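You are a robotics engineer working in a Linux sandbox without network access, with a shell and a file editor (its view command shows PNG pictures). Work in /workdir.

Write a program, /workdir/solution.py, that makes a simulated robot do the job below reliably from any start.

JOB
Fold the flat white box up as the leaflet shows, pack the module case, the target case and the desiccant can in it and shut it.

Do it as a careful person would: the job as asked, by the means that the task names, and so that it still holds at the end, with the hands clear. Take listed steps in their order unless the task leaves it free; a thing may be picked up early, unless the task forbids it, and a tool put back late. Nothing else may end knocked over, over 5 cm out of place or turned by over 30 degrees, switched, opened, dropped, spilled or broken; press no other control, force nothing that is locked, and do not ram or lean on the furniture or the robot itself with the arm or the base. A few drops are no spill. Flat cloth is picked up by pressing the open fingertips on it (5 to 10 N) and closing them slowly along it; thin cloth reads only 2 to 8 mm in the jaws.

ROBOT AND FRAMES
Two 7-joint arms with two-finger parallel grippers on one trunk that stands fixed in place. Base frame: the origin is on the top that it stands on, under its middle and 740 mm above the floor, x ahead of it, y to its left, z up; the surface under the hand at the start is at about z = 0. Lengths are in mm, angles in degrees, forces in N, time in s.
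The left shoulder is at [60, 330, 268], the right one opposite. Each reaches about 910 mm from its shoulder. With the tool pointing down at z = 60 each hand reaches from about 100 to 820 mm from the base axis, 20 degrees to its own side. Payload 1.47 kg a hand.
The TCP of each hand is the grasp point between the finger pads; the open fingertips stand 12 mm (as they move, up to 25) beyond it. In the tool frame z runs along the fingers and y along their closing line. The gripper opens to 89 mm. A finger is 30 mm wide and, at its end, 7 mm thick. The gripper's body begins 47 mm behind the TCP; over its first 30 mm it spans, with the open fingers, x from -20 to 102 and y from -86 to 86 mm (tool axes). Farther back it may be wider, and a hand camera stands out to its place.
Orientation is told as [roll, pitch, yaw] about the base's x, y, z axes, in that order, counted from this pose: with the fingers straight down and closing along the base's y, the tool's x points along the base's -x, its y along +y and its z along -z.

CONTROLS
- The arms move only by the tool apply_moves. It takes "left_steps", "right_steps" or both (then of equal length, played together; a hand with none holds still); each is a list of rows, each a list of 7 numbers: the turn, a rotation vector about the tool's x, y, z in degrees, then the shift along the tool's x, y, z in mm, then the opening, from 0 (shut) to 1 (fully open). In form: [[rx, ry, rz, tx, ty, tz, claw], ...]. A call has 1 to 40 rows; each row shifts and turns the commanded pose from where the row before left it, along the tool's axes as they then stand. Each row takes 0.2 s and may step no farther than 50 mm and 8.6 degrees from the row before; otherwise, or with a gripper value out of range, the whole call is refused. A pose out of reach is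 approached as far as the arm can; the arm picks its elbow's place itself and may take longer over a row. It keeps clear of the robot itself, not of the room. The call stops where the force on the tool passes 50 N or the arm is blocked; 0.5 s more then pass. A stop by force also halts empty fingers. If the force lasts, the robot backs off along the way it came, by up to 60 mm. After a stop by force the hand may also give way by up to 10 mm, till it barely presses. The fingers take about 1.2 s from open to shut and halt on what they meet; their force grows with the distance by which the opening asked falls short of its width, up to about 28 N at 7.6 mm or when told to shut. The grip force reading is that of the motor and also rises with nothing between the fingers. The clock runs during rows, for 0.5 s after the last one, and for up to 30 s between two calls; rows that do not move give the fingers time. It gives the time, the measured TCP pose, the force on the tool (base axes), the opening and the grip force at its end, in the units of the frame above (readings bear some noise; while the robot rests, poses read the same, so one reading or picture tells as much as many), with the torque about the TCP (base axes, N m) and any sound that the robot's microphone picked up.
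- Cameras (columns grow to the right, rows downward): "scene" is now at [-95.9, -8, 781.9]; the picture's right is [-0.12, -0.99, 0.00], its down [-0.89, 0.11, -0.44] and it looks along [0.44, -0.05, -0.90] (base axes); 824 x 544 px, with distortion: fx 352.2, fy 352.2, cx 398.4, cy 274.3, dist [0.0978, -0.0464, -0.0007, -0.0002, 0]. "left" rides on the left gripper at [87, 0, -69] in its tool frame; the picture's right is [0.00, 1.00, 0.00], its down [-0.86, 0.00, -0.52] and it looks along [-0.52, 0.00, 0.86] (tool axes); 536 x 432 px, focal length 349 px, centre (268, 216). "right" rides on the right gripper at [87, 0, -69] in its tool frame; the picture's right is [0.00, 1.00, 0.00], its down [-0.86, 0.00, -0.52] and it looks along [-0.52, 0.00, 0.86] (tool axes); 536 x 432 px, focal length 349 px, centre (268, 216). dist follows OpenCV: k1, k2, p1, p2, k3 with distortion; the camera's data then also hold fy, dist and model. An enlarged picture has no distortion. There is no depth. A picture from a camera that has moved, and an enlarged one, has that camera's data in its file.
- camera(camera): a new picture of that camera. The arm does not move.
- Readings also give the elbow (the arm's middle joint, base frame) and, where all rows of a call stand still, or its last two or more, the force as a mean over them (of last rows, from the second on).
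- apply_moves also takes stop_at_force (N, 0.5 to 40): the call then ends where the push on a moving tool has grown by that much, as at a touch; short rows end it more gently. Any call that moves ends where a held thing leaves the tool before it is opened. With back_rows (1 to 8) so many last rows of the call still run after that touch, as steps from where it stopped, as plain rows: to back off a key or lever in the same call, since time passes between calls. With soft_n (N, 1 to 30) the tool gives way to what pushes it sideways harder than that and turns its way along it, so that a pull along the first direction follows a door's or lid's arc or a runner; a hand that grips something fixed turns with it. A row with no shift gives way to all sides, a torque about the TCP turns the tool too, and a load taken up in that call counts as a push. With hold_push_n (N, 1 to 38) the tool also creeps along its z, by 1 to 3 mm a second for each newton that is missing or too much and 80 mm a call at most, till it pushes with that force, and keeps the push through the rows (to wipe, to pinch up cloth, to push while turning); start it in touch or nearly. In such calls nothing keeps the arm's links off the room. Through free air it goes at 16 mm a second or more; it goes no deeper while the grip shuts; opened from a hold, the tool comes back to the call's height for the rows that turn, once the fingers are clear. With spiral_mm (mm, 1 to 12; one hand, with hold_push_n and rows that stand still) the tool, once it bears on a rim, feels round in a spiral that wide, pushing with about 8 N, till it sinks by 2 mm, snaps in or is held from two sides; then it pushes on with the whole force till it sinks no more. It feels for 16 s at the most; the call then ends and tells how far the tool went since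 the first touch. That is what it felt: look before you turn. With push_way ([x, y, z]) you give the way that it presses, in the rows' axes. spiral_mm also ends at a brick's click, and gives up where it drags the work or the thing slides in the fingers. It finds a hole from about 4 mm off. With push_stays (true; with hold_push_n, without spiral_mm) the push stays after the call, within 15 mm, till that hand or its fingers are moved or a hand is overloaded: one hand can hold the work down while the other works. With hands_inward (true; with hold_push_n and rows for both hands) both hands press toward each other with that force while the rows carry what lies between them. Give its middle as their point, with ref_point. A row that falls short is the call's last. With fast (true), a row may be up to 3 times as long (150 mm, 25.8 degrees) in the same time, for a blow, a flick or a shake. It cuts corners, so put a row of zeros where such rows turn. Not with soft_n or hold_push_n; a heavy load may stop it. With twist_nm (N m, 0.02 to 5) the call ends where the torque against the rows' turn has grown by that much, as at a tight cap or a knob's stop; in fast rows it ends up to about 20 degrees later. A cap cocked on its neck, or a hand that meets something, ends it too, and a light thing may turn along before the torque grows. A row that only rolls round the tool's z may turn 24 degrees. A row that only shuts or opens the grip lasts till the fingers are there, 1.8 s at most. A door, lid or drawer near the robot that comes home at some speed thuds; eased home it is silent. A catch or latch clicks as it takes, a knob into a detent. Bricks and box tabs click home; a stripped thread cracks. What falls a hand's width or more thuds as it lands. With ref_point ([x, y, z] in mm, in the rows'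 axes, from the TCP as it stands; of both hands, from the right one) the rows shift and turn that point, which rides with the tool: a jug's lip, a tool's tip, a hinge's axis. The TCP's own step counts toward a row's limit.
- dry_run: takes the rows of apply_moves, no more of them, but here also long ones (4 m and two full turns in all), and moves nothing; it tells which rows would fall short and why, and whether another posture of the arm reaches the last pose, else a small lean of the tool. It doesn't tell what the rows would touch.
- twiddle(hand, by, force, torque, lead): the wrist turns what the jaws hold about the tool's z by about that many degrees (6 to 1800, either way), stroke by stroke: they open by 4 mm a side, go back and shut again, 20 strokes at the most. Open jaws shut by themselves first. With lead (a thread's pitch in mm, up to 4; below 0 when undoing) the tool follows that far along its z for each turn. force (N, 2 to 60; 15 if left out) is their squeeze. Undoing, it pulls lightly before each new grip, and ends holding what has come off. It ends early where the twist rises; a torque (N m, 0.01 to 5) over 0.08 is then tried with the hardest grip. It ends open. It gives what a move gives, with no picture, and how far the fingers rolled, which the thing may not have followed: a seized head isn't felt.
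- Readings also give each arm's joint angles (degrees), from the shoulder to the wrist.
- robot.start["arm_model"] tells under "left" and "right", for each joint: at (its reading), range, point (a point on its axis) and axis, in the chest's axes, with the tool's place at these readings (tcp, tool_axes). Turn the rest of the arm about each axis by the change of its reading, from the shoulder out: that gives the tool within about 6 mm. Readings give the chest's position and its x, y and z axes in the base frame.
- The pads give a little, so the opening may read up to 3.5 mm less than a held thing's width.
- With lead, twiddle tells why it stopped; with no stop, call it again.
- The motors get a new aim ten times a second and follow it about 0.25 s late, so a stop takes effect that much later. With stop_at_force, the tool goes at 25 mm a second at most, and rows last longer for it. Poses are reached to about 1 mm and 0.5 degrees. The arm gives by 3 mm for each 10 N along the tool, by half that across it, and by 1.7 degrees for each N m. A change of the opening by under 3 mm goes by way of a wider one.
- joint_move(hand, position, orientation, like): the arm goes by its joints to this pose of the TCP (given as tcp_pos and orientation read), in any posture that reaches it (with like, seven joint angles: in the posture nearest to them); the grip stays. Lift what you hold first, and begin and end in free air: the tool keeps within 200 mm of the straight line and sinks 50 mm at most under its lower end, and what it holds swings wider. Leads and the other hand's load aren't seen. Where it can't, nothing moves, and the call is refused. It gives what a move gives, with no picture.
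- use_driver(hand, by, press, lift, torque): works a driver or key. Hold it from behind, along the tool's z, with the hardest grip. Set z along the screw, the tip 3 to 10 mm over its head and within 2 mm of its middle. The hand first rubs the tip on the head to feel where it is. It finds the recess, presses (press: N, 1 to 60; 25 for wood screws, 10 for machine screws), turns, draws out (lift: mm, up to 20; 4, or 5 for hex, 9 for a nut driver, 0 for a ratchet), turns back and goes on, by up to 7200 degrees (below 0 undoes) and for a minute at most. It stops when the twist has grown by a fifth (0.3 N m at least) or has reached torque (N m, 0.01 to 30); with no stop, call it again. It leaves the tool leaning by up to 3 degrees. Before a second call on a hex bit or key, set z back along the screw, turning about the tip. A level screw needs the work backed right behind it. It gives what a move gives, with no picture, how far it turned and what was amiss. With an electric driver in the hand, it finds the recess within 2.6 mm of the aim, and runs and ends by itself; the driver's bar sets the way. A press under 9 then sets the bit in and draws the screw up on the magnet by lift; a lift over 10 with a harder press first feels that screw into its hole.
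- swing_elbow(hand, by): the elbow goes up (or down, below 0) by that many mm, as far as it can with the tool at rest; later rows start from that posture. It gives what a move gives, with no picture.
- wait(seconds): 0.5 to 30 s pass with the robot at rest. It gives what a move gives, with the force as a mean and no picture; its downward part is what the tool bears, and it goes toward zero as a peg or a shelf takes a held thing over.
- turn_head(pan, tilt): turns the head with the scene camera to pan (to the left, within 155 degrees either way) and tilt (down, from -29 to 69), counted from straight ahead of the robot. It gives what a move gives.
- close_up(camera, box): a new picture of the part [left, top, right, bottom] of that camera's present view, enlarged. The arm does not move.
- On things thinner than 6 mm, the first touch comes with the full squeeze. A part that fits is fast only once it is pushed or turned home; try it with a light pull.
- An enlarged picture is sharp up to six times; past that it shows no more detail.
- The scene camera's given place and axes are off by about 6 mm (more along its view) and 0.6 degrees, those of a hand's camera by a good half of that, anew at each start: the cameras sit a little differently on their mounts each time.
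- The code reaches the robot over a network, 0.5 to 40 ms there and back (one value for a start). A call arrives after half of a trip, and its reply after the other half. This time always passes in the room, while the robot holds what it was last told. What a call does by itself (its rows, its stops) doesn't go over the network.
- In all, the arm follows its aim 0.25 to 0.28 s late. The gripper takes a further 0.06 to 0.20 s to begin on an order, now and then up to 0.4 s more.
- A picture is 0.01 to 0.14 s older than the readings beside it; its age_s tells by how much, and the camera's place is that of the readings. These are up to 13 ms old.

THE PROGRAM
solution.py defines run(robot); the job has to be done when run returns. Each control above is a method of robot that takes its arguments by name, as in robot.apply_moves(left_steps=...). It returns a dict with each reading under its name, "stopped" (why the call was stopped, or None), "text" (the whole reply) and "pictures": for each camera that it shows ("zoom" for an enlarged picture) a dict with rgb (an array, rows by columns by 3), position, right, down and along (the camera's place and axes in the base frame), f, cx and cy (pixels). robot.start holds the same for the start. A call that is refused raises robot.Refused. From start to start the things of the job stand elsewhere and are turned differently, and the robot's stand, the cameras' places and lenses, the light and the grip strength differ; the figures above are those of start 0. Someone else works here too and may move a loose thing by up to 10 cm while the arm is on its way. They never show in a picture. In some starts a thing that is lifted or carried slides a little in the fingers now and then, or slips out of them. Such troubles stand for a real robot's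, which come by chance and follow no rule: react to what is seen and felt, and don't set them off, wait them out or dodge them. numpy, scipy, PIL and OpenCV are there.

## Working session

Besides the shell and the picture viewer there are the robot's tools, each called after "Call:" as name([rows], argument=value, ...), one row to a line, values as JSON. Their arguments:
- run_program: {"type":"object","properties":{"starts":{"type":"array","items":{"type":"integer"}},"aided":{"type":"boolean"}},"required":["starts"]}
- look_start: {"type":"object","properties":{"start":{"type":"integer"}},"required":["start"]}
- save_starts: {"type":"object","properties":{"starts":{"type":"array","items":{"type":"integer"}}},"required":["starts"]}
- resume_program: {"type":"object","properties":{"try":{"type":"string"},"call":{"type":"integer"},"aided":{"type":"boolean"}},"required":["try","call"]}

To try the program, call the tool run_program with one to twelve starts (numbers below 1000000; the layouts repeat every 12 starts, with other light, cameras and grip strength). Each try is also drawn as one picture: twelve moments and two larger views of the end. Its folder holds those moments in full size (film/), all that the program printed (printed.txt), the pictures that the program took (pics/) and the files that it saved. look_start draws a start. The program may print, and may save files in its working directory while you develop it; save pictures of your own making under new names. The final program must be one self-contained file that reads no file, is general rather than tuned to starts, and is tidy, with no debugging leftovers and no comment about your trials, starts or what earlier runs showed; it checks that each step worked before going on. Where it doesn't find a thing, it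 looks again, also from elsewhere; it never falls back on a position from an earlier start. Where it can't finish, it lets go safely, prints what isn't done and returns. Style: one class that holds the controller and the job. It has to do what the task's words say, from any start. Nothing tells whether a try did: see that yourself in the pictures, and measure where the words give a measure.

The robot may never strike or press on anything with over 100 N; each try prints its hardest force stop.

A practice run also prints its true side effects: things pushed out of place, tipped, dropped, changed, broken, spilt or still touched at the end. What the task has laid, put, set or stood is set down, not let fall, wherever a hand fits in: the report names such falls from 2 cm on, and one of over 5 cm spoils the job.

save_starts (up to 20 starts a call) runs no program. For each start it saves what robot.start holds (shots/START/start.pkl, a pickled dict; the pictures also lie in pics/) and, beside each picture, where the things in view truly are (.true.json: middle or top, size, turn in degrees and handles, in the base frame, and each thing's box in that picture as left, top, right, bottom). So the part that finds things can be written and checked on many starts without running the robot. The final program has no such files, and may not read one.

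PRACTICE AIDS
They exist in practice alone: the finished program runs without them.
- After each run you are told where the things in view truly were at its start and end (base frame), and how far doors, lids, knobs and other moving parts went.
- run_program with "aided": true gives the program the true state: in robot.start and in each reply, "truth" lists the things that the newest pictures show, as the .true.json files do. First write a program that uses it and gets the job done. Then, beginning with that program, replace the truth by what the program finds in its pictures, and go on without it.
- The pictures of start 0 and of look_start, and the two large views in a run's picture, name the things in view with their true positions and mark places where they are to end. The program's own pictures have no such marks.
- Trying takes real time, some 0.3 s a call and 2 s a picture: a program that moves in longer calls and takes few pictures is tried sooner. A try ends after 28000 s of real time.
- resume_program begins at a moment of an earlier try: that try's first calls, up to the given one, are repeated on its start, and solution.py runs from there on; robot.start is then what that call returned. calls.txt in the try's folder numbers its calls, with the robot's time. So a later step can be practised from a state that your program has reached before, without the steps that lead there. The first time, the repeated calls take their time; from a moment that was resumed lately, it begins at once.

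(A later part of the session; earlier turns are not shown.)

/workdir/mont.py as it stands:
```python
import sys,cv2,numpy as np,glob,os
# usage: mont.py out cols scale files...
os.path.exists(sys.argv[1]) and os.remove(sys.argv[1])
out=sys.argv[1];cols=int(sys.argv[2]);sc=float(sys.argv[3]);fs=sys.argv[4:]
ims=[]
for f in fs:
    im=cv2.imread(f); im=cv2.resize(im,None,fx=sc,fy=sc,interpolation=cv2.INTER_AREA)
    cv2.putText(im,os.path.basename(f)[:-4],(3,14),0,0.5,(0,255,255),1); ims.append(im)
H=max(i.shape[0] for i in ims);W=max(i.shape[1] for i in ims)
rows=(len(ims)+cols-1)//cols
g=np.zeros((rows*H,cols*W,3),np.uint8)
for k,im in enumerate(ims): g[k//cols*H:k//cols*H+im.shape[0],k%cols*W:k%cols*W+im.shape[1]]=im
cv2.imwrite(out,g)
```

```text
truly, parts that move: flat white box left back ear turns from 90 (shut) to 0 (open) degrees: 0 at the start, -6.4 to 142.6 on the way, 89.4 at the end; flat white box lid flap turns from 90 (shut) to 0 (open) degrees: 0 at the start, -0.7 to 102.2 on the way, 86.1 at the end; flat white box left lid wing turns from 90 (shut) to 0 (open) degrees: 0 at the start, 0 to 172 on the way, 102.3 at the end; flat white box left side turns from 90 (shut) to 0 (open) degrees: 0 at the start, 0 to 137.3 on the way, 88.9 at the end; flat white box lid turns from 90 (shut) to 0 (open) degrees: 0 at the start, -3.5 to 93.1 on the way, 93.1 at the end; flat white box back wall turns from 90 (shut) to 0 (open) degrees: -0 at the start, -1.6 to 90.6 on the way, 86.8 at the end; flat white box left front ear turns from 90 (shut) to 0 (open) degrees: 0 at the start, -6.4 to 144 on the way, 89.5 at the end; flat white box right lid wing turns from 90 (shut) to 0 (open) degrees: 0 at the start, 0 to 172 on the way, 102.3 at the end
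The box is folded, packed and shut.

start 75: the program ran to its end; ended at 1120 s after 725 calls; force stops 0; side effects: none; picture: runs/069_start75/film.png
truly, at the start (base frame, mm): flat white box middle [214.0, -83.0, 2.0], turned 35.0 degrees; module case middle [507.0, -382.0, 12.0], turned -86.0 degrees; flat white box inside top [213.0, -81.0, 3.0], turned 35.0 degrees; target case middle [227.0, -336.0, 13.0], turned -117.0 degrees; leaflet middle [498.0, 105.0, 133.0], turned -82.0 degrees; test socket middle [182.0, -879.0, 6.0], turned -84.0 degrees; flat white box right front ear middle [360.0, -106.0, 2.0], turned to 0.0 degrees (shut 90.0, open 0.0); test socket middle [100.0, -879.0, 6.0], turned -95.0 degrees; flat white box right side middle [301.0, -22.0, 2.0], turned to 0.0 degrees (shut 90.0, open 0.0); test socket middle [182.0, -945.0, 6.0], turned -93.0 degrees; flat white box inner wall middle [298.0, -203.0, 2.0], turned to 0.0 degrees (shut 90.0, open 0.0); flat white box wall top middle [285.0, -185.0, 2.0], turned to 0.0 degrees (shut 90.0, open 0.0); flat white box front wall middle [272.0, -166.0, 2.0], turned to -0.0 degrees (shut 90.0, open 0.0); hex key middle [482.0, -310.0, 1.0], turned -97.0 degrees; flat white box right back ear middle [243.0, 60.0, 2.0], turned to 0.0 degrees (shut 90.0, open 0.0); flat white box left front ear middle [186.0, -227.0, 2.0], turned to 0.0 degrees (shut 90.0, open 0.0)
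truly, at the end (base frame, mm): flat white box middle [255.0, 1.0, 2.0], turned 0.0 degrees; flat white box inside top [255.0, 3.0, 3.0], turned 0.0 degrees; target case middle [292.0, -16.0, 14.0], turned -90.0 degrees; desiccant can middle [292.0, 51.0, 17.0], turned -40.0 degrees; flat white box wall top middle [255.0, -78.0, 41.0], turned to 86.0 degrees (shut 90.0, open 0.0); hex key middle [259.0, -312.0, 1.0], turned -104.0 degrees; flat white box front wall middle [255.0, -81.0, 21.0], turned to 89.2 degrees (shut 90.0, open 0.0); flat white box inner wall middle [255.0, -74.0, 22.0], turned to 93.0 degrees (shut 90.0, open 0.0); flat white box lid flap middle [255.0, -69.0, 25.0], turned to 86.0 degrees (shut 90.0, open 0.0); hex key middle [482.0, -310.0, 1.0], turned -97.0 degrees; flat white box right side middle [342.0, 1.0, 21.0], turned to 89.0 degrees (shut 90.0, open 0.0); flat white box right lid wing middle [335.0, 5.0, 26.0], turned to 99.7 degrees (shut 90.0, open 0.0); flat white box lid middle [255.0, 8.0, 40.0], turned to 93.2 degrees (shut 90.0, open 0.0); flat white box right back ear middle [320.0, 79.0, 21.0], turned to 89.3 degrees (shut 90.0, open 0.0); leaflet middle [498.0, 105.0, 133.0], turned -82.0 degrees; flat white box back wall middle [256.0, 84.0, 21.0], turned to 86.8 degrees (shut 90.0, open 0.0)
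truly, parts that move: flat white box right front ear turns from 90 (shut) to 0 (open) degrees: 0 at the start, -3.9 to 142.4 on the way, 89.5 at the end; flat white box right side turns from 90 (shut) to 0 (open) degrees: 0 at the start, 0 to 136.1 on the way, 89 at the end; flat white box inner wall turns from 90 (shut) to 0 (open) degrees: 0 at the start, -2.7 to 109.1 on the way, 93 at the end; flat white box wall top turns from 90 (shut) to 0 (open) degrees: 0 at the start, 0 to 128.2 on the way, 86 at the end; flat white box front wall turns from 90 (shut) to 0 (open) degrees: -0 at the start, -0 to 94.6 on the way, 89.2 at the end; flat white box right back ear turns from 90 (shut) to 0 (open) degrees: 0 at the start, -3.8 to 145.4 on the way, 89.3 at the end; flat white box left front ear turns from 90 (shut) to 0 (open) degrees: 0 at the start, -4.2 to 147 on the way, 89.5 at the end; flat white box right lid wing turns from 90 (shut) to 0 (open) degrees: 0 at the start, 0 to 172 on the way, 99.7 at the end
The box is folded, packed and shut.

start 76: the program ran to its end; ended at 1171 s after 745 calls; force stops 0; side effects: none; picture: runs/069_start76/film.png
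truly, at the start (base frame, mm): flat white box middle [159.0, 160.0, 2.0], turned 18.0 degrees; module case middle [597.0, -381.0, 10.0], turned 93.0 degrees; flat white box inside top [159.0, 162.0, 3.0], turned 18.0 degrees; target case middle [460.0, -285.0, 13.0], turned -125.0 degrees; desiccant can middle [459.0, -373.0, 14.0], turned 17.0 degrees; leaflet middle [514.0, 74.0, 133.0], turned -95.0 degrees; flat white box right front ear middle [291.0, 95.0, 2.0], turned to 0.0 degrees (shut 90.0, open 0.0); hex key middle [478.0, -217.0, 1.0], turned -100.0 degrees; hex key middle [259.0, -312.0, 2.0], turned -104.0 degrees; flat white box inner wall middle [204.0, 20.0, 2.0], turned to 0.0 degrees (shut 90.0, open 0.0); flat white box right side middle [261.0, 192.0, 2.0], turned to 0.0 degrees (shut 90.0, open 0.0); flat white box wall top middle [197.0, 42.0, 2.0], turned to 0.0 degrees (shut 90.0, open 0.0); flat white box front wall middle [190.0, 64.0, 2.0], turned to -0.0 degrees (shut 90.0, open 0.0); flat white box right back ear middle [230.0, 288.0, 2.0], turned to 0.0 degrees (shut 90.0, open 0.0)
truly, at the end (base frame, mm): flat white box middle [255.0, 0.0, 2.0], turned 0.0 degrees; flat white box inside top [255.0, 2.0, 3.0], turned 0.0 degrees; target case middle [291.0, -18.0, 14.0], turned -90.0 degrees; flat white box wall top middle [255.0, -79.0, 41.0], turned to 84.9 degrees (shut 90.0, open 0.0); flat white box right front ear middle [317.0, -79.0, 21.0], turned to 89.5 degrees (shut 90.0, open 0.0); hex key middle [259.0, -312.0, 2.0], turned -104.0 degrees; flat white box front wall middle [255.0, -82.0, 21.0], turned to 89.2 degrees (shut 90.0, open 0.0); flat white box inner wall middle [255.0, -75.0, 22.0], turned to 94.0 degrees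 (shut 90.0, open 0.0); flat white box lid flap middle [255.0, -70.0, 25.0], turned to 86.0 degrees (shut 90.0, open 0.0); hex key middle [478.0, -217.0, 1.0], turned -100.0 degrees; flat white box right side middle [342.0, 0.0, 21.0], turned to 89.0 degrees (shut 90.0, open 0.0); flat white box right lid wing middle [334.0, 4.0, 26.0], turned to 100.1 degrees (shut 90.0, open 0.0); flat white box lid middle [255.0, 7.0, 40.0], turned to 93.2 degrees (shut 90.0, open 0.0); flat white box right back ear middle [319.0, 78.0, 21.0], turned to 89.4 degrees (shut 90.0, open 0.0); flat white box back wall middle [255.0, 83.0, 21.0], turned to 86.8 degrees (shut 90.0, open 0.0); flat white box left lid wing middle [176.0, 5.0, 26.0], turned to 102.2 degrees (shut 90.0, open 0.0)
truly, parts that move: flat white box right front ear turns from 90 (shut) to 0 (open) degrees: 0 at the start, -4.1 to 140.8 on the way, 89.5 at the end; flat white box inner wall turns from 90 (shut) to 0 (open) degrees: 0 at the start, -3.2 to 109 on the way, 94 at the end; flat white box right side turns from 90 (shut) to 0 (open) degrees: 0 at the start, -0.1 to 136.3 on the way, 89 at the end; flat white box wall top turns from 90 (shut) to 0 (open) degrees: 0 at the start, 0 to 124.4 on the way, 84.9 at the end; flat white box front wall turns from 90 (shut) to 0 (open) degrees: -0 at the start, -0.1 to 93.7 on the way, 89.2 at the end; flat white box right back ear turns from 90 (shut) to 0 (open) degrees: 0 at the start, -4.1 to 143.3 on the way, 89.4 at the end; flat white box right lid wing turns from 90 (shut) to 0 (open) degrees: 0 at the start, 0 to 172 on the way, 100.1 at the end; flat white box back wall turns from 90 (shut) to 0 (open) degrees: -0 at the start, -2.3 to 90.6 on the way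, 86.8 at the end
The box is folded, packed and shut.

start 77: the program ran to its end; ended at 1128 s after 727 calls; force stops 0; side effects: none; picture: runs/069_start77/film.png
truly, at the start (base frame, mm): flat white box middle [151.0, 62.0, 2.0], turned 4.0 degrees; module case middle [413.0, -608.0, 10.0], turned -53.0 degrees; flat white box inside top [151.0, 63.0, 3.0], turned 4.0 degrees; target case middle [367.0, -454.0, 11.0], turned -54.0 degrees; desiccant can middle [248.0, -412.0, 16.0], turned 45.0 degrees; leaflet middle [507.0, 48.0, 133.0], turned -96.0 degrees; flat white box right front ear middle [264.0, -33.0, 2.0], turned to 0.0 degrees (shut 90.0, open 0.0); test socket middle [182.0, -979.0, 6.0], turned -84.0 degrees; flat white box right side middle [257.0, 69.0, 2.0], turned to 0.0 degrees (shut 90.0, open 0.0); hex key middle [259.0, -412.0, 2.0], turned -104.0 degrees; flat white box right back ear middle [249.0, 170.0, 2.0], turned to 0.0 degrees (shut 90.0, open 0.0); flat white box front wall middle [158.0, -39.0, 2.0], turned to -0.0 degrees (shut 90.0, open 0.0); flat white box wall top middle [160.0, -62.0, 2.0], turned to 0.0 degrees (shut 90.0, open 0.0); flat white box inner wall middle [162.0, -85.0, 2.0], turned to 0.0 degrees (shut 90.0, open 0.0)
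truly, at the end (base frame, mm): flat white box middle [253.0, -1.0, 2.0], turned 0.0 degrees; flat white box inside top [253.0, 1.0, 3.0], turned 0.0 degrees; target case middle [292.0, -17.0, 14.0], turned -90.0 degrees; desiccant can middle [291.0, 46.0, 17.0], turned 12.0 degrees; flat white box wall top middle [253.0, -79.0, 41.0], turned to 85.5 degrees (shut 90.0, open 0.0); flat white box front wall middle [253.0, -82.0, 21.0], turned to 89.2 degrees (shut 90.0, open 0.0); flat white box inner wall middle [253.0, -75.0, 22.0], turned to 93.4 degrees (shut 90.0, open 0.0); flat white box lid flap middle [253.0, -71.0, 26.0], turned to 86.1 degrees (shut 90.0, open 0.0); flat white box right side middle [340.0, 0.0, 21.0], turned to 88.9 degrees (shut 90.0, open 0.0); flat white box right lid wing middle [333.0, 4.0, 26.0], turned to 100.0 degrees (shut 90.0, open 0.0); flat white box lid middle [253.0, 7.0, 41.0], turned to 93.1 degrees (shut 90.0, open 0.0); hex key middle [259.0, -412.0, 1.0], turned -104.0 degrees; flat white box right back ear middle [318.0, 78.0, 21.0], turned to 89.3 degrees (shut 90.0, open 0.0); flat white box back wall middle [253.0, 82.0, 21.0], turned to 86.8 degrees (shut 90.0, open 0.0); flat white box left lid wing middle [174.0, 4.0, 26.0], turned to 99.9 degrees (shut 90.0, open 0.0); flat white box left side middle [166.0, -1.0, 21.0], turned to 88.9 degrees (shut 90.0, open 0.0)
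truly, parts that move: flat white box right front ear turns from 90 (shut) to 0 (open) degrees: 0 at the start, -2.6 to 143 on the way, 89.5 at the end; flat white box right side turns from 90 (shut) to 0 (open) degrees: 0 at the start, -0.1 to 135.5 on the way, 88.9 at the end; flat white box right back ear turns from 90 (shut) to 0 (open) degrees: 0 at the start, -2.5 to 144.4 on the way, 89.3 at the end; flat white box front wall turns from 90 (shut) to 0 (open) degrees: -0 at the start, -0.1 to 93.9 on the way, 89.2 at the end; flat white box wall top turns from 90 (shut) to 0 (open) degrees: 0 at the start, 0 to 126.6 on the way, 85.5 at the end; flat white box inner wall turns from 90 (shut) to 0 (open) degrees: 0 at the start, -3.8 to 108.5 on the way, 93.4 at the end; flat white box right lid wing turns from 90 (shut) to 0 (open) degrees: 0 at the start, 0 to 172 on the way, 100 at the end; flat white box lid flap turns from 90 (shut) to 0 (open) degrees: 0 at the start, -0.4 to 109 on the way, 86.1 at the end
The box is folded, packed and shut.

start 78: the program ran to its end; ended at 211 s after 182 calls; force stops 0; side effects: none; picture: runs/069_start78/film.png
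truly, at the start (base frame, mm): flat white box middle [132.0, 174.0, 2.0], turned -7.0 degrees; module case middle [563.0, -504.0, 10.0], turned -82.0 degrees; flat white box inside top [132.0, 176.0, 3.0], turned -7.0 degrees; target case middle [432.0, -290.0, 11.0], turned 116.0 degrees; leaflet middle [498.0, 17.0, 133.0], turned -89.0 degrees; hex key middle [499.0, -352.0, 1.0], turned -78.0 degrees; flat white box right front ear middle [225.0, 60.0, 2.0], turned to 0.0 degrees (shut 90.0, open 0.0); flat white box right side middle [238.0, 162.0, 2.0], turned to 0.0 degrees (shut 90.0, open 0.0)
truly, at the end (base frame, mm): flat white box middle [132.0, 174.0, 2.0], turned -7.0 degrees; module case middle [563.0, -504.0, 10.0], turned -82.0 degrees; flat white box inside top [132.0, 176.0, 3.0], turned -7.0 degrees; target case middle [432.0, -290.0, 11.0], turned 116.0 degrees; desiccant can middle [314.0, -497.0, 14.0], turned -151.0 degrees; flat white box right lid wing middle [251.0, 362.0, 2.0], turned to 0.0 degrees (shut 90.0, open 0.0); flat white box right back ear middle [249.0, 262.0, 2.0], turned to 0.0 degrees (shut 90.0, open 0.0); flat white box lid middle [155.0, 370.0, 2.0], turned to 0.0 degrees (shut 90.0, open 0.0); flat white box back wall middle [144.0, 275.0, 2.0], turned to -0.0 degrees (shut 90.0, open 0.0); flat white box right side middle [238.0, 162.0, 2.0], turned to 0.0 degrees (shut 90.0, open 0.0); hex key middle [259.0, -412.0, 2.0], turned -104.0 degrees; leaflet middle [498.0, 17.0, 133.0], turned -89.0 degrees; flat white box left back ear middle [39.0, 286.0, 2.0], turned to 0.0 degrees (shut 90.0, open 0.0); flat white box right front ear middle [225.0, 60.0, 2.0], turned to 0.0 degrees (shut 90.0, open 0.0); flat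 white box inner wall middle [115.0, 29.0, 2.0], turned to 0.0 degrees (shut 90.0, open 0.0); flat white box front wall middle [120.0, 74.0, 2.0], turned to -0.0 degrees (shut 90.0, open 0.0)
truly, parts that move: flat white box right front ear turns from 90 (shut) to 0 (open) degrees: 0 at the start, 0 to 0 on the way, 0 at the end; flat white box right side turns from 90 (shut) to 0 (open) degrees: 0 at the start, 0 to 0 on the way, 0 at the end; flat white box right lid wing turns from 90 (shut) to 0 (open) degrees: 0 at the start, 0 to 0 on the way, 0 at the end; flat white box right back ear turns from 90 (shut) to 0 (open) degrees: 0 at the start, 0 to 0 on the way, 0 at the end; flat white box lid turns from 90 (shut) to 0 (open) degrees: 0 at the start, 0 to 0 on the way, 0 at the end; flat white box back wall turns from 90 (shut) to 0 (open) degrees: -0 at the start, -0 to -0 on the way, -0 at the end; flat white box inner wall turns from 90 (shut) to 0 (open) degrees: 0 at the start, 0 to 0 on the way, 0 at the end; flat white box wall top turns from 90 (shut) to 0 (open) degrees: 0 at the start, 0 to 0 on the way, 0 at the end
Beginning a step anew because the right camera's views of the blank do not agree.
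Beginning a step anew because the right camera's views of the blank do not agree.
Stopped because the right camera's views of the blank do not agree. Not done: finding the box and the things to pack, folding the sides up, folding the ears in, raising the front wall, locking the front wall, raising the lid, folding the wings and the flap, packing, shutting the box.

start 79: the program ran to its end; ended at 1340 s after 868 calls; force stops 1, the hardest at 53 N; side effects: none; picture: runs/069_start79/film.png
truly, at the start (base frame, mm): flat white box middle [215.0, 29.0, 2.0], turned 167.0 degrees; module case middle [398.0, -433.0, 10.0], turned 74.0 degrees; flat white box inside top [214.0, 27.0, 3.0], turned 167.0 degrees; target case middle [289.0, -375.0, 11.0], turned -14.0 degrees; desiccant can middle [332.0, -224.0, 14.0], turned -134.0 degrees; leaflet middle [504.0, -22.0, 133.0], turned -93.0 degrees; flat white box left side middle [318.0, 6.0, 2.0], turned to 0.0 degrees (shut 90.0, open 0.0); flat white box left front ear middle [340.0, 106.0, 2.0], turned to 0.0 degrees (shut 90.0, open 0.0); flat white box left back ear middle [296.0, -92.0, 2.0], turned to 0.0 degrees (shut 90.0, open 0.0); hex key middle [499.0, -352.0, 1.0], turned -78.0 degrees; flat white box front wall middle [237.0, 128.0, 2.0], turned to -0.0 degrees (shut 90.0, open 0.0); flat white box left lid wing middle [266.0, -187.0, 2.0], turned to 0.0 degrees (shut 90.0, open 0.0); flat white box wall top middle [242.0, 150.0, 2.0], turned to 0.0 degrees (shut 90.0, open 0.0); flat white box back wall middle [193.0, -70.0, 2.0], turned to -0.0 degrees (shut 90.0, open 0.0); flat white box inner wall middle [247.0, 172.0, 2.0], turned to 0.0 degrees (shut 90.0,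 open 0.0); flat white box lid middle [172.0, -164.0, 2.0], turned to 0.0 degrees (shut 90.0, open 0.0)
truly, at the end (base frame, mm): flat white box middle [255.0, -1.0, 2.0], turned 0.0 degrees; flat white box inside top [255.0, 1.0, 3.0], turned 0.0 degrees; target case middle [292.0, -17.0, 14.0], turned -90.0 degrees; desiccant can middle [292.0, 46.0, 17.0], turned -113.0 degrees; flat white box wall top middle [255.0, -79.0, 41.0], turned to 84.9 degrees (shut 90.0, open 0.0); flat white box front wall middle [255.0, -82.0, 21.0], turned to 89.2 degrees (shut 90.0, open 0.0); flat white box inner wall middle [255.0, -75.0, 22.0], turned to 94.0 degrees (shut 90.0, open 0.0); flat white box lid flap middle [255.0, -71.0, 26.0], turned to 86.1 degrees (shut 90.0, open 0.0); flat white box right side middle [342.0, -1.0, 21.0], turned to 88.9 degrees (shut 90.0, open 0.0); flat white box right lid wing middle [334.0, 4.0, 26.0], turned to 100.1 degrees (shut 90.0, open 0.0); flat white box lid middle [255.0, 7.0, 41.0], turned to 93.1 degrees (shut 90.0, open 0.0); hex key middle [259.0, -412.0, 2.0], turned -103.0 degrees; leaflet middle [504.0, -22.0, 133.0], turned -93.0 degrees; flat white box right back ear middle [320.0, 78.0, 21.0], turned to 89.3 degrees (shut 90.0, open 0.0); flat white box back wall middle [255.0, 82.0, 21.0], turned to 86.8 degrees (shut 90.0, open 0.0); flat white box left lid wing middle [175.0, 4.0, 26.0], turned to 99.9 degrees (shut 90.0, open 0.0)
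truly, parts that move: flat white box left side turns from 90 (shut) to 0 (open) degrees: 0 at the start, 0 to 136.3 on the way, 88.9 at the end; flat white box left front ear turns from 90 (shut) to 0 (open) degrees: 0 at the start, -4.3 to 148 on the way, 89.5 at the end; flat white box left back ear turns from 90 (shut) to 0 (open) degrees: 0 at the start, -4.2 to 147.5 on the way, 89.4 at the end; flat white box front wall turns from 90 (shut) to 0 (open) degrees: -0 at the start, -0 to 95.4 on the way, 89.2 at the end; flat white box left lid wing turns from 90 (shut) to 0 (open) degrees: 0 at the start, 0 to 172 on the way, 99.9 at the end; flat white box wall top turns from 90 (shut) to 0 (open) degrees: 0 at the start, 0 to 124.4 on the way, 84.9 at the end; flat white box back wall turns from 90 (shut) to 0 (open) degrees: -0 at the start, -1.5 to 90.6 on the way, 86.8 at the end; flat white box inner wall turns from 90 (shut) to 0 (open) degrees: 0 at the start, -2.3 to 108.8 on the way, 94 at the end
Beginning a step anew because the right hand was held up: stopped in row 11 (right hand): the force on the tool passed its limit at 53 N (the readings are from after the stop); the commanded pose is now the measured one.
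Beginning a step anew because the right hand was held up: stopped in row 4 (right hand): the held thing left the tool; the commanded pose is now the measured one.
The box is folded, packed and shut.

start 80: the program ran to its end; ended at 1165 s after 733 calls; force stops 0; side effects: none; picture: runs/069_start80/film.png
truly, at the start (base frame, mm): flat white box middle [164.0, 176.0, 2.0], turned 174.0 degrees; module case middle [374.0, -217.0, 10.0], turned -60.0 degrees; flat white box inside top [163.0, 174.0, 3.0], turned 174.0 degrees; target case middle [432.0, -399.0, 11.0], turned 115.0 degrees; desiccant can middle [530.0, -240.0, 15.0], turned 120.0 degrees; leaflet middle [498.0, 138.0, 133.0], turned -86.0 degrees; hex key middle [494.0, -199.0, 1.0], turned -47.0 degrees; flat white box left back ear middle [259.0, 65.0, 2.0], turned to 0.0 degrees (shut 90.0, open 0.0); flat white box left side middle [269.0, 165.0, 2.0], turned to 0.0 degrees (shut 90.0, open 0.0); flat white box left lid wing middle [239.0, -33.0, 2.0], turned to 0.0 degrees (shut 90.0, open 0.0); hex key middle [259.0, -262.0, 2.0], turned -104.0 degrees; flat white box left front ear middle [280.0, 267.0, 2.0], turned to 0.0 degrees (shut 90.0, open 0.0); flat white box back wall middle [153.0, 75.0, 2.0], turned to -0.0 degrees (shut 90.0, open 0.0); flat white box lid middle [143.0, -21.0, 2.0], turned to 0.0 degrees (shut 90.0, open 0.0); flat white box front wall middle [174.0, 276.0, 2.0], turned to -0.0 degrees (shut 90.0, open 0.0); flat white box lid flap middle [134.0, -112.0, 2.0], turned to 0.0 degrees (shut 90.0, open 0.0)
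truly, at the end (base frame, mm): flat white box middle [255.0, 0.0, 2.0], turned 0.0 degrees; target case middle [293.0, -18.0, 14.0], turned 89.0 degrees; desiccant can middle [292.0, 49.0, 17.0], turned 101.0 degrees; hex key middle [259.0, -262.0, 2.0], turned -104.0 degrees; flat white box wall top middle [255.0, -78.0, 41.0], turned to 85.0 degrees (shut 90.0, open 0.0); flat white box front wall middle [255.0, -82.0, 21.0], turned to 89.2 degrees (shut 90.0, open 0.0); flat white box inner wall middle [255.0, -75.0, 22.0], turned to 93.9 degrees (shut 90.0, open 0.0); flat white box lid flap middle [255.0, -70.0, 26.0], turned to 86.2 degrees (shut 90.0, open 0.0); hex key middle [494.0, -199.0, 1.0], turned -48.0 degrees; flat white box right side middle [342.0, 0.0, 21.0], turned to 88.9 degrees (shut 90.0, open 0.0); flat white box right lid wing middle [335.0, 4.0, 26.0], turned to 100.1 degrees (shut 90.0, open 0.0); leaflet middle [498.0, 138.0, 133.0], turned -86.0 degrees; flat white box lid middle [256.0, 7.0, 41.0], turned to 93.0 degrees (shut 90.0, open 0.0); flat white box right back ear middle [321.0, 78.0, 21.0], turned to 89.3 degrees (shut 90.0, open 0.0); flat white box back wall middle [256.0, 83.0, 21.0], turned to 86.8 degrees (shut 90.0, open 0.0); flat white box left side middle [169.0, 1.0, 21.0], turned to 88.9 degrees (shut 90.0, open 0.0)
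truly, parts that move: flat white box left back ear turns from 90 (shut) to 0 (open) degrees: 0 at the start, -3.5 to 143.4 on the way, 89.3 at the end; flat white box left side turns from 90 (shut) to 0 (open) degrees: 0 at the start, 0 to 136 on the way, 88.9 at the end; flat white box left lid wing turns from 90 (shut) to 0 (open) degrees: 0 at the start, 0 to 172 on the way, 102.2 at the end; flat white box left front ear turns from 90 (shut) to 0 (open) degrees: 0 at the start, -3.5 to 147.9 on the way, 89.5 at the end; flat white box back wall turns from 90 (shut) to 0 (open) degrees: -0 at the start, -2.4 to 90.6 on the way, 86.8 at the end; flat white box lid turns from 90 (shut) to 0 (open) degrees: 0 at the start, -3.4 to 93 on the way, 93 at the end; flat white box front wall turns from 90 (shut) to 0 (open) degrees: -0 at the start, -0 to 93.6 on the way, 89.2 at the end; flat white box lid flap turns from 90 (shut) to 0 (open) degrees: 0 at the start, -0.4 to 108.1 on the way, 86.2 at the end
The box is folded, packed and shut.

start 81: the program ran to its end; ended at 1235 s after 793 calls; force stops 0; side effects: none; picture: runs/069_start81/film.png
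truly, at the start (base frame, mm): flat white box middle [177.0, 50.0, 2.0], turned 47.0 degrees; module case middle [452.0, -344.0, 10.0], turned 175.0 degrees; flat white box inside top [176.0, 51.0, 3.0], turned 47.0 degrees; desiccant can middle [585.0, -246.0, 14.0], turned 151.0 degrees; leaflet middle [510.0, 189.0, 133.0], turned -91.0 degrees; hex key middle [499.0, -152.0, 1.0], turned -78.0 degrees; flat white box right front ear middle [324.0, 57.0, 2.0], turned to 0.0 degrees (shut 90.0, open 0.0); flat white box inner wall middle [284.0, -51.0, 2.0], turned to 0.0 degrees (shut 90.0, open 0.0); flat white box wall top middle [267.0, -35.0, 2.0], turned to 0.0 degrees (shut 90.0, open 0.0); flat white box front wall middle [251.0, -20.0, 2.0], turned to -0.0 degrees (shut 90.0, open 0.0); flat white box right side middle [250.0, 127.0, 2.0], turned to 0.0 degrees (shut 90.0, open 0.0); hex key middle [259.0, -212.0, 2.0], turned -104.0 degrees; flat white box left front ear middle [179.0, -97.0, 2.0], turned to 0.0 degrees (shut 90.0, open 0.0); flat white box left side middle [104.0, -27.0, 2.0], turned to 0.0 degrees (shut 90.0, open 0.0); flat white box right back ear middle [176.0, 196.0, 2.0], turned to 0.0 degrees (shut 90.0, open 0.0)
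truly, at the end (base frame, mm): flat white box middle [254.0, -2.0, 2.0], turned 0.0 degrees; flat white box inside top [254.0, 0.0, 3.0], turned 0.0 degrees; target case middle [292.0, -18.0, 14.0], turned -90.0 degrees; desiccant can middle [290.0, 48.0, 17.0], turned -148.0 degrees; hex key middle [259.0, -212.0, 2.0], turned -104.0 degrees; flat white box wall top middle [254.0, -80.0, 41.0], turned to 83.9 degrees (shut 90.0, open 0.0); flat white box front wall middle [254.0, -83.0, 21.0], turned to 89.2 degrees (shut 90.0, open 0.0); flat white box inner wall middle [254.0, -76.0, 22.0], turned to 95.0 degrees (shut 90.0, open 0.0); flat white box lid flap middle [254.0, -72.0, 26.0], turned to 86.4 degrees (shut 90.0, open 0.0); leaflet middle [510.0, 189.0, 133.0], turned -91.0 degrees; hex key middle [499.0, -152.0, 1.0], turned -78.0 degrees; flat white box right side middle [341.0, -1.0, 21.0], turned to 88.9 degrees (shut 90.0, open 0.0); flat white box right lid wing middle [333.0, 3.0, 26.0], turned to 102.6 degrees (shut 90.0, open 0.0); flat white box lid middle [254.0, 5.0, 41.0], turned to 92.9 degrees (shut 90.0, open 0.0); flat white box right back ear middle [319.0, 77.0, 21.0], turned to 89.2 degrees (shut 90.0, open 0.0); flat white box back wall middle [254.0, 81.0, 21.0], turned to 87.0 degrees (shut 90.0, open 0.0)
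truly, parts that move: flat white box right front ear turns from 90 (shut) to 0 (open) degrees: 0 at the start, -6.4 to 143.4 on the way, 89.5 at the end; flat white box inner wall turns from 90 (shut) to 0 (open) degrees: 0 at the start, -5.1 to 108.9 on the way, 95 at the end; flat white box wall top turns from 90 (shut) to 0 (open) degrees: 0 at the start, 0 to 123.9 on the way, 83.9 at the end; flat white box front wall turns from 90 (shut) to 0 (open) degrees: -0 at the start, -0 to 93.3 on the way, 89.2 at the end; flat white box right side turns from 90 (shut) to 0 (open) degrees: 0 at the start, 0 to 137.3 on the way, 88.9 at the end; flat white box left front ear turns from 90 (shut) to 0 (open) degrees: 0 at the start, -5.3 to 144.7 on the way, 89.5 at the end; flat white box left side turns from 90 (shut) to 0 (open) degrees: 0 at the start, 0 to 136.8 on the way, 88.9 at the end; flat white box right back ear turns from 90 (shut) to 0 (open) degrees: 0 at the start, -6.4 to 140.6 on the way, 89.2 at the end
Beginning a step anew because the target case is not between the fingers.
Beginning a step anew because the right hand was held up: the arm fell short.
The box is folded, packed and shut.

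start 82: the program ran to its end; ended at 1267 s after 803 calls; force stops 0; side effects: none; picture: runs/069_start82/film.png
truly, at the start (base frame, mm): flat white box middle [214.0, 250.0, 2.0], turned 180.0 degrees; module case middle [420.0, -355.0, 10.0], turned -120.0 degrees; flat white box inside top [214.0, 249.0, 3.0], turned 180.0 degrees; desiccant can middle [362.0, 78.0, 14.0], turned 161.0 degrees; leaflet middle [505.0, 130.0, 133.0], turned -93.0 degrees; hex key middle [499.0, -152.0, 1.0], turned -78.0 degrees; flat white box left back ear middle [319.0, 149.0, 2.0], turned to 0.0 degrees (shut 90.0, open 0.0); flat white box left side middle [320.0, 250.0, 2.0], turned to 0.0 degrees (shut 90.0, open 0.0); flat white box left lid wing middle [309.0, 50.0, 2.0], turned to 0.0 degrees (shut 90.0, open 0.0); flat white box left front ear middle [321.0, 352.0, 2.0], turned to 0.0 degrees (shut 90.0, open 0.0); flat white box back wall middle [213.0, 149.0, 2.0], turned to -0.0 degrees (shut 90.0, open 0.0); flat white box lid middle [213.0, 53.0, 2.0], turned to 0.0 degrees (shut 90.0, open 0.0); flat white box lid flap middle [212.0, -38.0, 2.0], turned to 0.0 degrees (shut 90.0, open 0.0); flat white box front wall middle [215.0, 352.0, 2.0], turned to -0.0 degrees (shut 90.0, open 0.0); flat white box wall top middle [215.0, 375.0, 2.0], turned to 0.0 degrees (shut 90.0, open 0.0); flat white box inner wall middle [215.0, 397.0, 2.0], turned to 0.0 degrees (shut 90.0, open 0.0)
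truly, at the end (base frame, mm): flat white box middle [255.0, -1.0, 2.0], turned 0.0 degrees; target case middle [292.0, -18.0, 14.0], turned 90.0 degrees; hex key middle [259.0, -212.0, 2.0], turned -104.0 degrees; flat white box wall top middle [254.0, -79.0, 41.0], turned to 85.1 degrees (shut 90.0, open 0.0); flat white box front wall middle [254.0, -83.0, 21.0], turned to 89.2 degrees (shut 90.0, open 0.0); flat white box inner wall middle [254.0, -75.0, 22.0], turned to 93.8 degrees (shut 90.0, open 0.0); flat white box lid flap middle [254.0, -71.0, 26.0], turned to 86.2 degrees (shut 90.0, open 0.0); hex key middle [499.0, -152.0, 1.0], turned -78.0 degrees; flat white box right side middle [341.0, -1.0, 21.0], turned to 88.9 degrees (shut 90.0, open 0.0); flat white box right lid wing middle [334.0, 4.0, 26.0], turned to 100.4 degrees (shut 90.0, open 0.0); flat white box lid middle [255.0, 6.0, 41.0], turned to 93.0 degrees (shut 90.0, open 0.0); leaflet middle [505.0, 130.0, 133.0], turned -93.0 degrees; flat white box right back ear middle [319.0, 78.0, 21.0], turned to 89.4 degrees (shut 90.0, open 0.0); flat white box back wall middle [255.0, 82.0, 21.0], turned to 86.8 degrees (shut 90.0, open 0.0); flat white box left side middle [168.0, 0.0, 21.0], turned to 88.9 degrees (shut 90.0, open 0.0)
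truly, parts that move: flat white box left back ear turns from 90 (shut) to 0 (open) degrees: 0 at the start, -1 to 146 on the way, 89.3 at the end; flat white box left side turns from 90 (shut) to 0 (open) degrees: 0 at the start, -0.1 to 134.7 on the way, 88.9 at the end; flat white box left lid wing turns from 90 (shut) to 0 (open) degrees: 0 at the start, 0 to 172 on the way, 102.2 at the end; flat white box left front ear turns from 90 (shut) to 0 (open) degrees: 0 at the start, -1 to 147.8 on the way, 89.5 at the end; flat white box back wall turns from 90 (shut) to 0 (open) degrees: -0 at the start, -2.6 to 90.6 on the way, 86.8 at the end; flat white box lid turns from 90 (shut) to 0 (open) degrees: 0 at the start, -3.5 to 93 on the way, 93 at the end; flat white box lid flap turns from 90 (shut) to 0 (open) degrees: 0 at the start, -1 to 106.6 on the way, 86.2 at the end; flat white box front wall turns from 90 (shut) to 0 (open) degrees: -0 at the start, -0 to 94.1 on the way, 89.2 at the end
Beginning a step anew because the target case is not between the fingers.
Beginning a step anew because the right hand was held up: stopped in row 1 (right hand): the held thing left the tool; the commanded pose is now the measured one.
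The box is folded, packed and shut.

start 83: the program ran to its end; ended at 1173 s after 737 calls; force stops 0; side effects: none; picture: runs/069_start83/film.png
truly, at the start (base frame, mm): flat white box middle [194.0, 20.0, 2.0], turned 36.0 degrees; module case middle [460.0, -548.0, 10.0], turned 173.0 degrees; flat white box inside top [193.0, 21.0, 3.0], turned 36.0 degrees; desiccant can middle [473.0, -305.0, 15.0], turned 104.0 degrees; leaflet middle [495.0, -37.0, 133.0], turned -83.0 degrees; flat white box right front ear middle [340.0, 0.0, 2.0], turned to 0.0 degrees (shut 90.0, open 0.0); flat white box inner wall middle [281.0, -98.0, 2.0], turned to 0.0 degrees (shut 90.0, open 0.0); flat white box wall top middle [268.0, -80.0, 2.0], turned to 0.0 degrees (shut 90.0, open 0.0); flat white box front wall middle [255.0, -62.0, 2.0], turned to -0.0 degrees (shut 90.0, open 0.0); flat white box right side middle [280.0, 83.0, 2.0], turned to 0.0 degrees (shut 90.0, open 0.0); flat white box left front ear middle [170.0, -125.0, 2.0], turned to 0.0 degrees (shut 90.0, open 0.0); hex key middle [499.0, -352.0, 1.0], turned -78.0 degrees; flat white box left side middle [109.0, -43.0, 2.0], turned to 0.0 degrees (shut 90.0, open 0.0); flat white box right back ear middle [220.0, 164.0, 2.0], turned to 0.0 degrees (shut 90.0, open 0.0); flat white box back wall middle [134.0, 101.0, 2.0], turned to -0.0 degrees (shut 90.0, open 0.0)
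truly, at the end (base frame, mm): flat white box middle [256.0, 0.0, 2.0], turned 0.0 degrees; flat white box inside top [256.0, 2.0, 3.0], turned 0.0 degrees; target case middle [292.0, -13.0, 14.0], turned 90.0 degrees; desiccant can middle [291.0, 44.0, 17.0], turned 102.0 degrees; flat white box wall top middle [256.0, -78.0, 41.0], turned to 86.3 degrees (shut 90.0, open 0.0); flat white box front wall middle [256.0, -81.0, 21.0], turned to 89.2 degrees (shut 90.0, open 0.0); flat white box lid flap middle [256.0, -70.0, 26.0], turned to 86.3 degrees (shut 90.0, open 0.0); flat white box inner wall middle [256.0, -74.0, 22.0], turned to 92.6 degrees (shut 90.0, open 0.0); leaflet middle [495.0, -37.0, 133.0], turned -83.0 degrees; flat white box right side middle [343.0, 0.0, 21.0], turned to 88.9 degrees (shut 90.0, open 0.0); flat white box right lid wing middle [335.0, 5.0, 27.0], turned to 102.1 degrees (shut 90.0, open 0.0); flat white box lid middle [256.0, 7.0, 41.0], turned to 92.9 degrees (shut 90.0, open 0.0); hex key middle [259.0, -412.0, 2.0], turned -104.0 degrees; flat white box right back ear middle [320.0, 79.0, 21.0], turned to 89.3 degrees (shut 90.0, open 0.0); flat white box back wall middle [256.0, 83.0, 21.0], turned to 86.8 degrees (shut 90.0, open 0.0); flat white box left lid wing middle [177.0, 5.0, 27.0], turned to 102.5 degrees (shut 90.0, open 0.0)
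truly, parts that move: flat white box right front ear turns from 90 (shut) to 0 (open) degrees: 0 at the start, -6 to 140.6 on the way, 89.5 at the end; flat white box inner wall turns from 90 (shut) to 0 (open) degrees: 0 at the start, -4.2 to 108.3 on the way, 92.6 at the end; flat white box wall top turns from 90 (shut) to 0 (open) degrees: 0 at the start, 0 to 131.5 on the way, 86.3 at the end; flat white box front wall turns from 90 (shut) to 0 (open) degrees: -0 at the start, -0.1 to 94.1 on the way, 89.2 at the end; flat white box right side turns from 90 (shut) to 0 (open) degrees: 0 at the start, 0 to 137.2 on the way, 88.9 at the end; flat white box left front ear turns from 90 (shut) to 0 (open) degrees: 0 at the start, -1.6 to 149.3 on the way, 89.5 at the end; flat white box left side turns from 90 (shut) to 0 (open) degrees: 0 at the start, -0.2 to 135.1 on the way, 88.9 at the end; flat white box right back ear turns from 90 (shut) to 0 (open) degrees: 0 at the start, -6 to 141 on the way, 89.3 at the end
The box is folded, packed and shut.
```

```bash
cd /workdir; ls runs/069_start78/pics | head -40; python3 mont.py /tmp/m.png 3 0.62 $(ls runs/069_start78/pics/*right.png | sed -n 1,9p)
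```

```text
000_left.json
000_left.png
000_right.json
000_right.png
000_scene.json
000_scene.png
009_right.json
009_right.png
015_right.json
015_right.png
019_right.json
019_right.png
025_right.json
025_right.png
032_right.json
032_right.png
042_right.json
042_right.png
051_right.json
051_right.png
056_right.json
056_right.png
063_right.json
063_right.png
082_right.json
082_right.png
088_right.json
088_right.png
093_right.json
093_right.png
099_right.json
099_right.png
106_right.json
106_right.png
115_right.json
115_right.png
125_right.json
125_right.png
129_right.json
129_right.png
```

View /tmp/m.png

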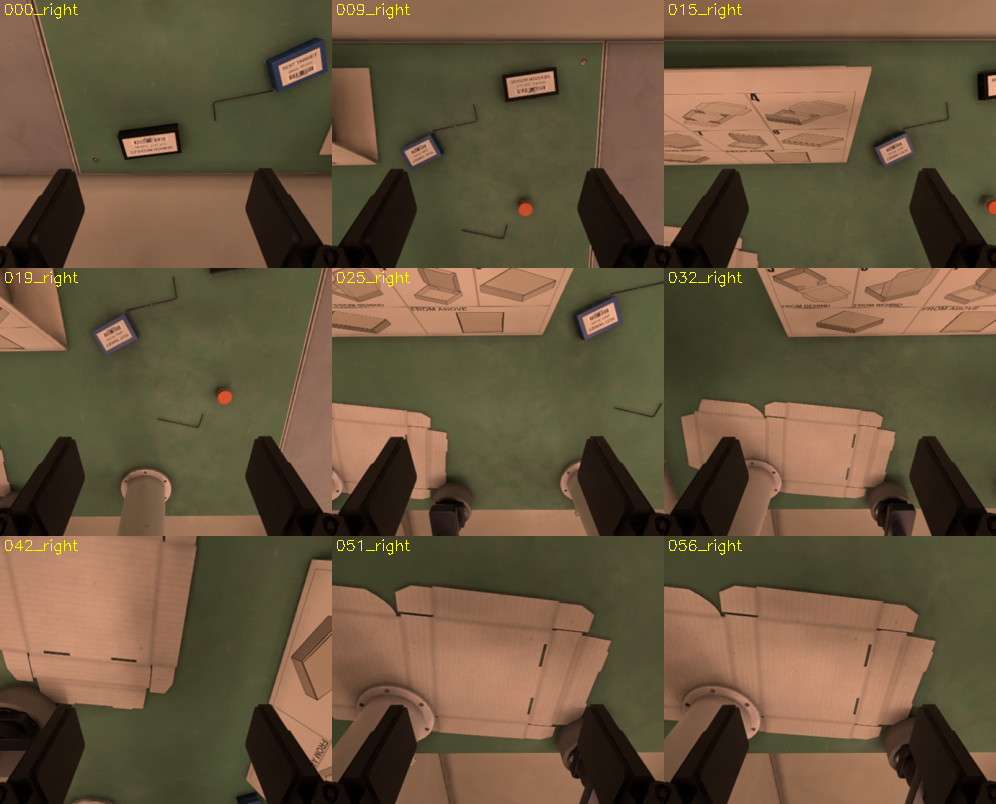

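```bash
cd /workdir && sed -n 150,277p runs/069_start73/calls.txt | awk '{printf "%s:%s:%s ", $1,$2,substr($4,1,5)} END{print ""}'; ls runs/069_start73/pics/*.png | sed 's/.*\///' | tr '\n' ' '; python3 mont.py /tmp/m.png 4 0.5 $(ls runs/069_start73/pics/*.png | tail -12)
```

```text
150:225.1:apply 151:226.8:apply 152:227.8:apply 153:227.8:camer 154:229.6:apply 155:231.7:apply 156:232.6:apply 157:232.7:camer 158:234.4:apply 159:235.2:swing 160:236.2:apply 161:236.2:camer 162:238.0:apply 163:238.8:swing 164:240.6:apply 165:241.5:apply 166:241.6:camer 167:244.8:apply 168:246.4:apply 169:247.9:apply 170:249.8:apply 171:250.8:apply 172:252.3:apply 173:254.0:apply 174:255.8:apply 175:257.5:apply 176:258.5:apply 177:260.0:apply 178:261.8:apply 179:262.7:apply 180:262.7:camer 181:262.8:camer 182:263.8:apply 183:265.1:apply 184:266.6:apply 185:268.2:apply 186:269.7:apply 187:271.3:apply 188:272.8:apply 189:274.2:apply 190:275.5:apply 191:276.9:apply 192:276.9:camer 193:276.9:camer 194:277.9:apply 195:279.1:apply 196:280.2:apply 197:281.5:apply 198:284.1:apply 199:286.4:apply 200:288.4:apply 201:290.3:apply 202:292.1:apply 203:297.0:apply 204:298.9:apply 205:300.6:apply 206:301.9:apply 207:303.4:apply 208:305.1:apply 209:306.8:apply 210:307.7:apply 211:309.3:apply 212:311.1:apply 213:312.9:apply 214:314.6:apply 215:315.6:apply 216:317.1:apply 217:318.9:apply 218:319.7:swing 219:320.6:apply 220:320.7:camer 221:322.6:apply 222:323.4:swing 223:324.3:apply 224:324.4:camer 225:328.7:apply 226:330.5:apply 227:331.4:apply 228:333.0:apply 229:334.7:apply 230:336.4:apply 231:338.4:apply 232:339.3:apply 233:340.8:apply 234:342.7:apply 235:343.6:apply 236:343.6:camer 237:345.0:apply 238:346.4:apply 239:347.9:apply 240:349.6:apply 241:350.6:apply 242:352.1:apply 243:353.9:apply 244:355.8:apply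 245:357.6:apply 246:358.6:apply 247:360.1:apply 248:362.6:apply 249:363.5:swing 250:364.4:apply 251:364.5:camer 252:366.2:apply 253:367.0:swing 254:368.0:apply 255:368.0:camer 256:371.7:apply 257:374.2:apply 258:375.1:apply 259:376.7:apply 260:378.4:apply 261:380.2:apply 262:381.9:apply 263:382.9:apply 264:384.4:apply 265:386.3:apply 266:387.2:apply 267:387.3:camer 268:388.6:apply 269:390.0:apply 270:391.7:apply 271:393.4:apply 272:394.4:apply 273:395.9:apply 274:397.6:apply 275:399.4:apply 276:401.1:apply 277:402.1:apply 
000_left.png 000_right.png 000_scene.png 009_right.png 015_right.png 020_right.png 026_right.png 033_right.png 042_right.png 052_right.png 055_right.png 061_right.png 081_right.png 093_right.png 145_right.png 153_right.png 172_right.png 183_left.png 188_left.png 192_left.png 197_left.png 213_left.png 214_right.png 226_left.png 227_right.png 256_right.png 261_right.png 274_left.png 290_right.png 294_right.png 307_left.png 
```

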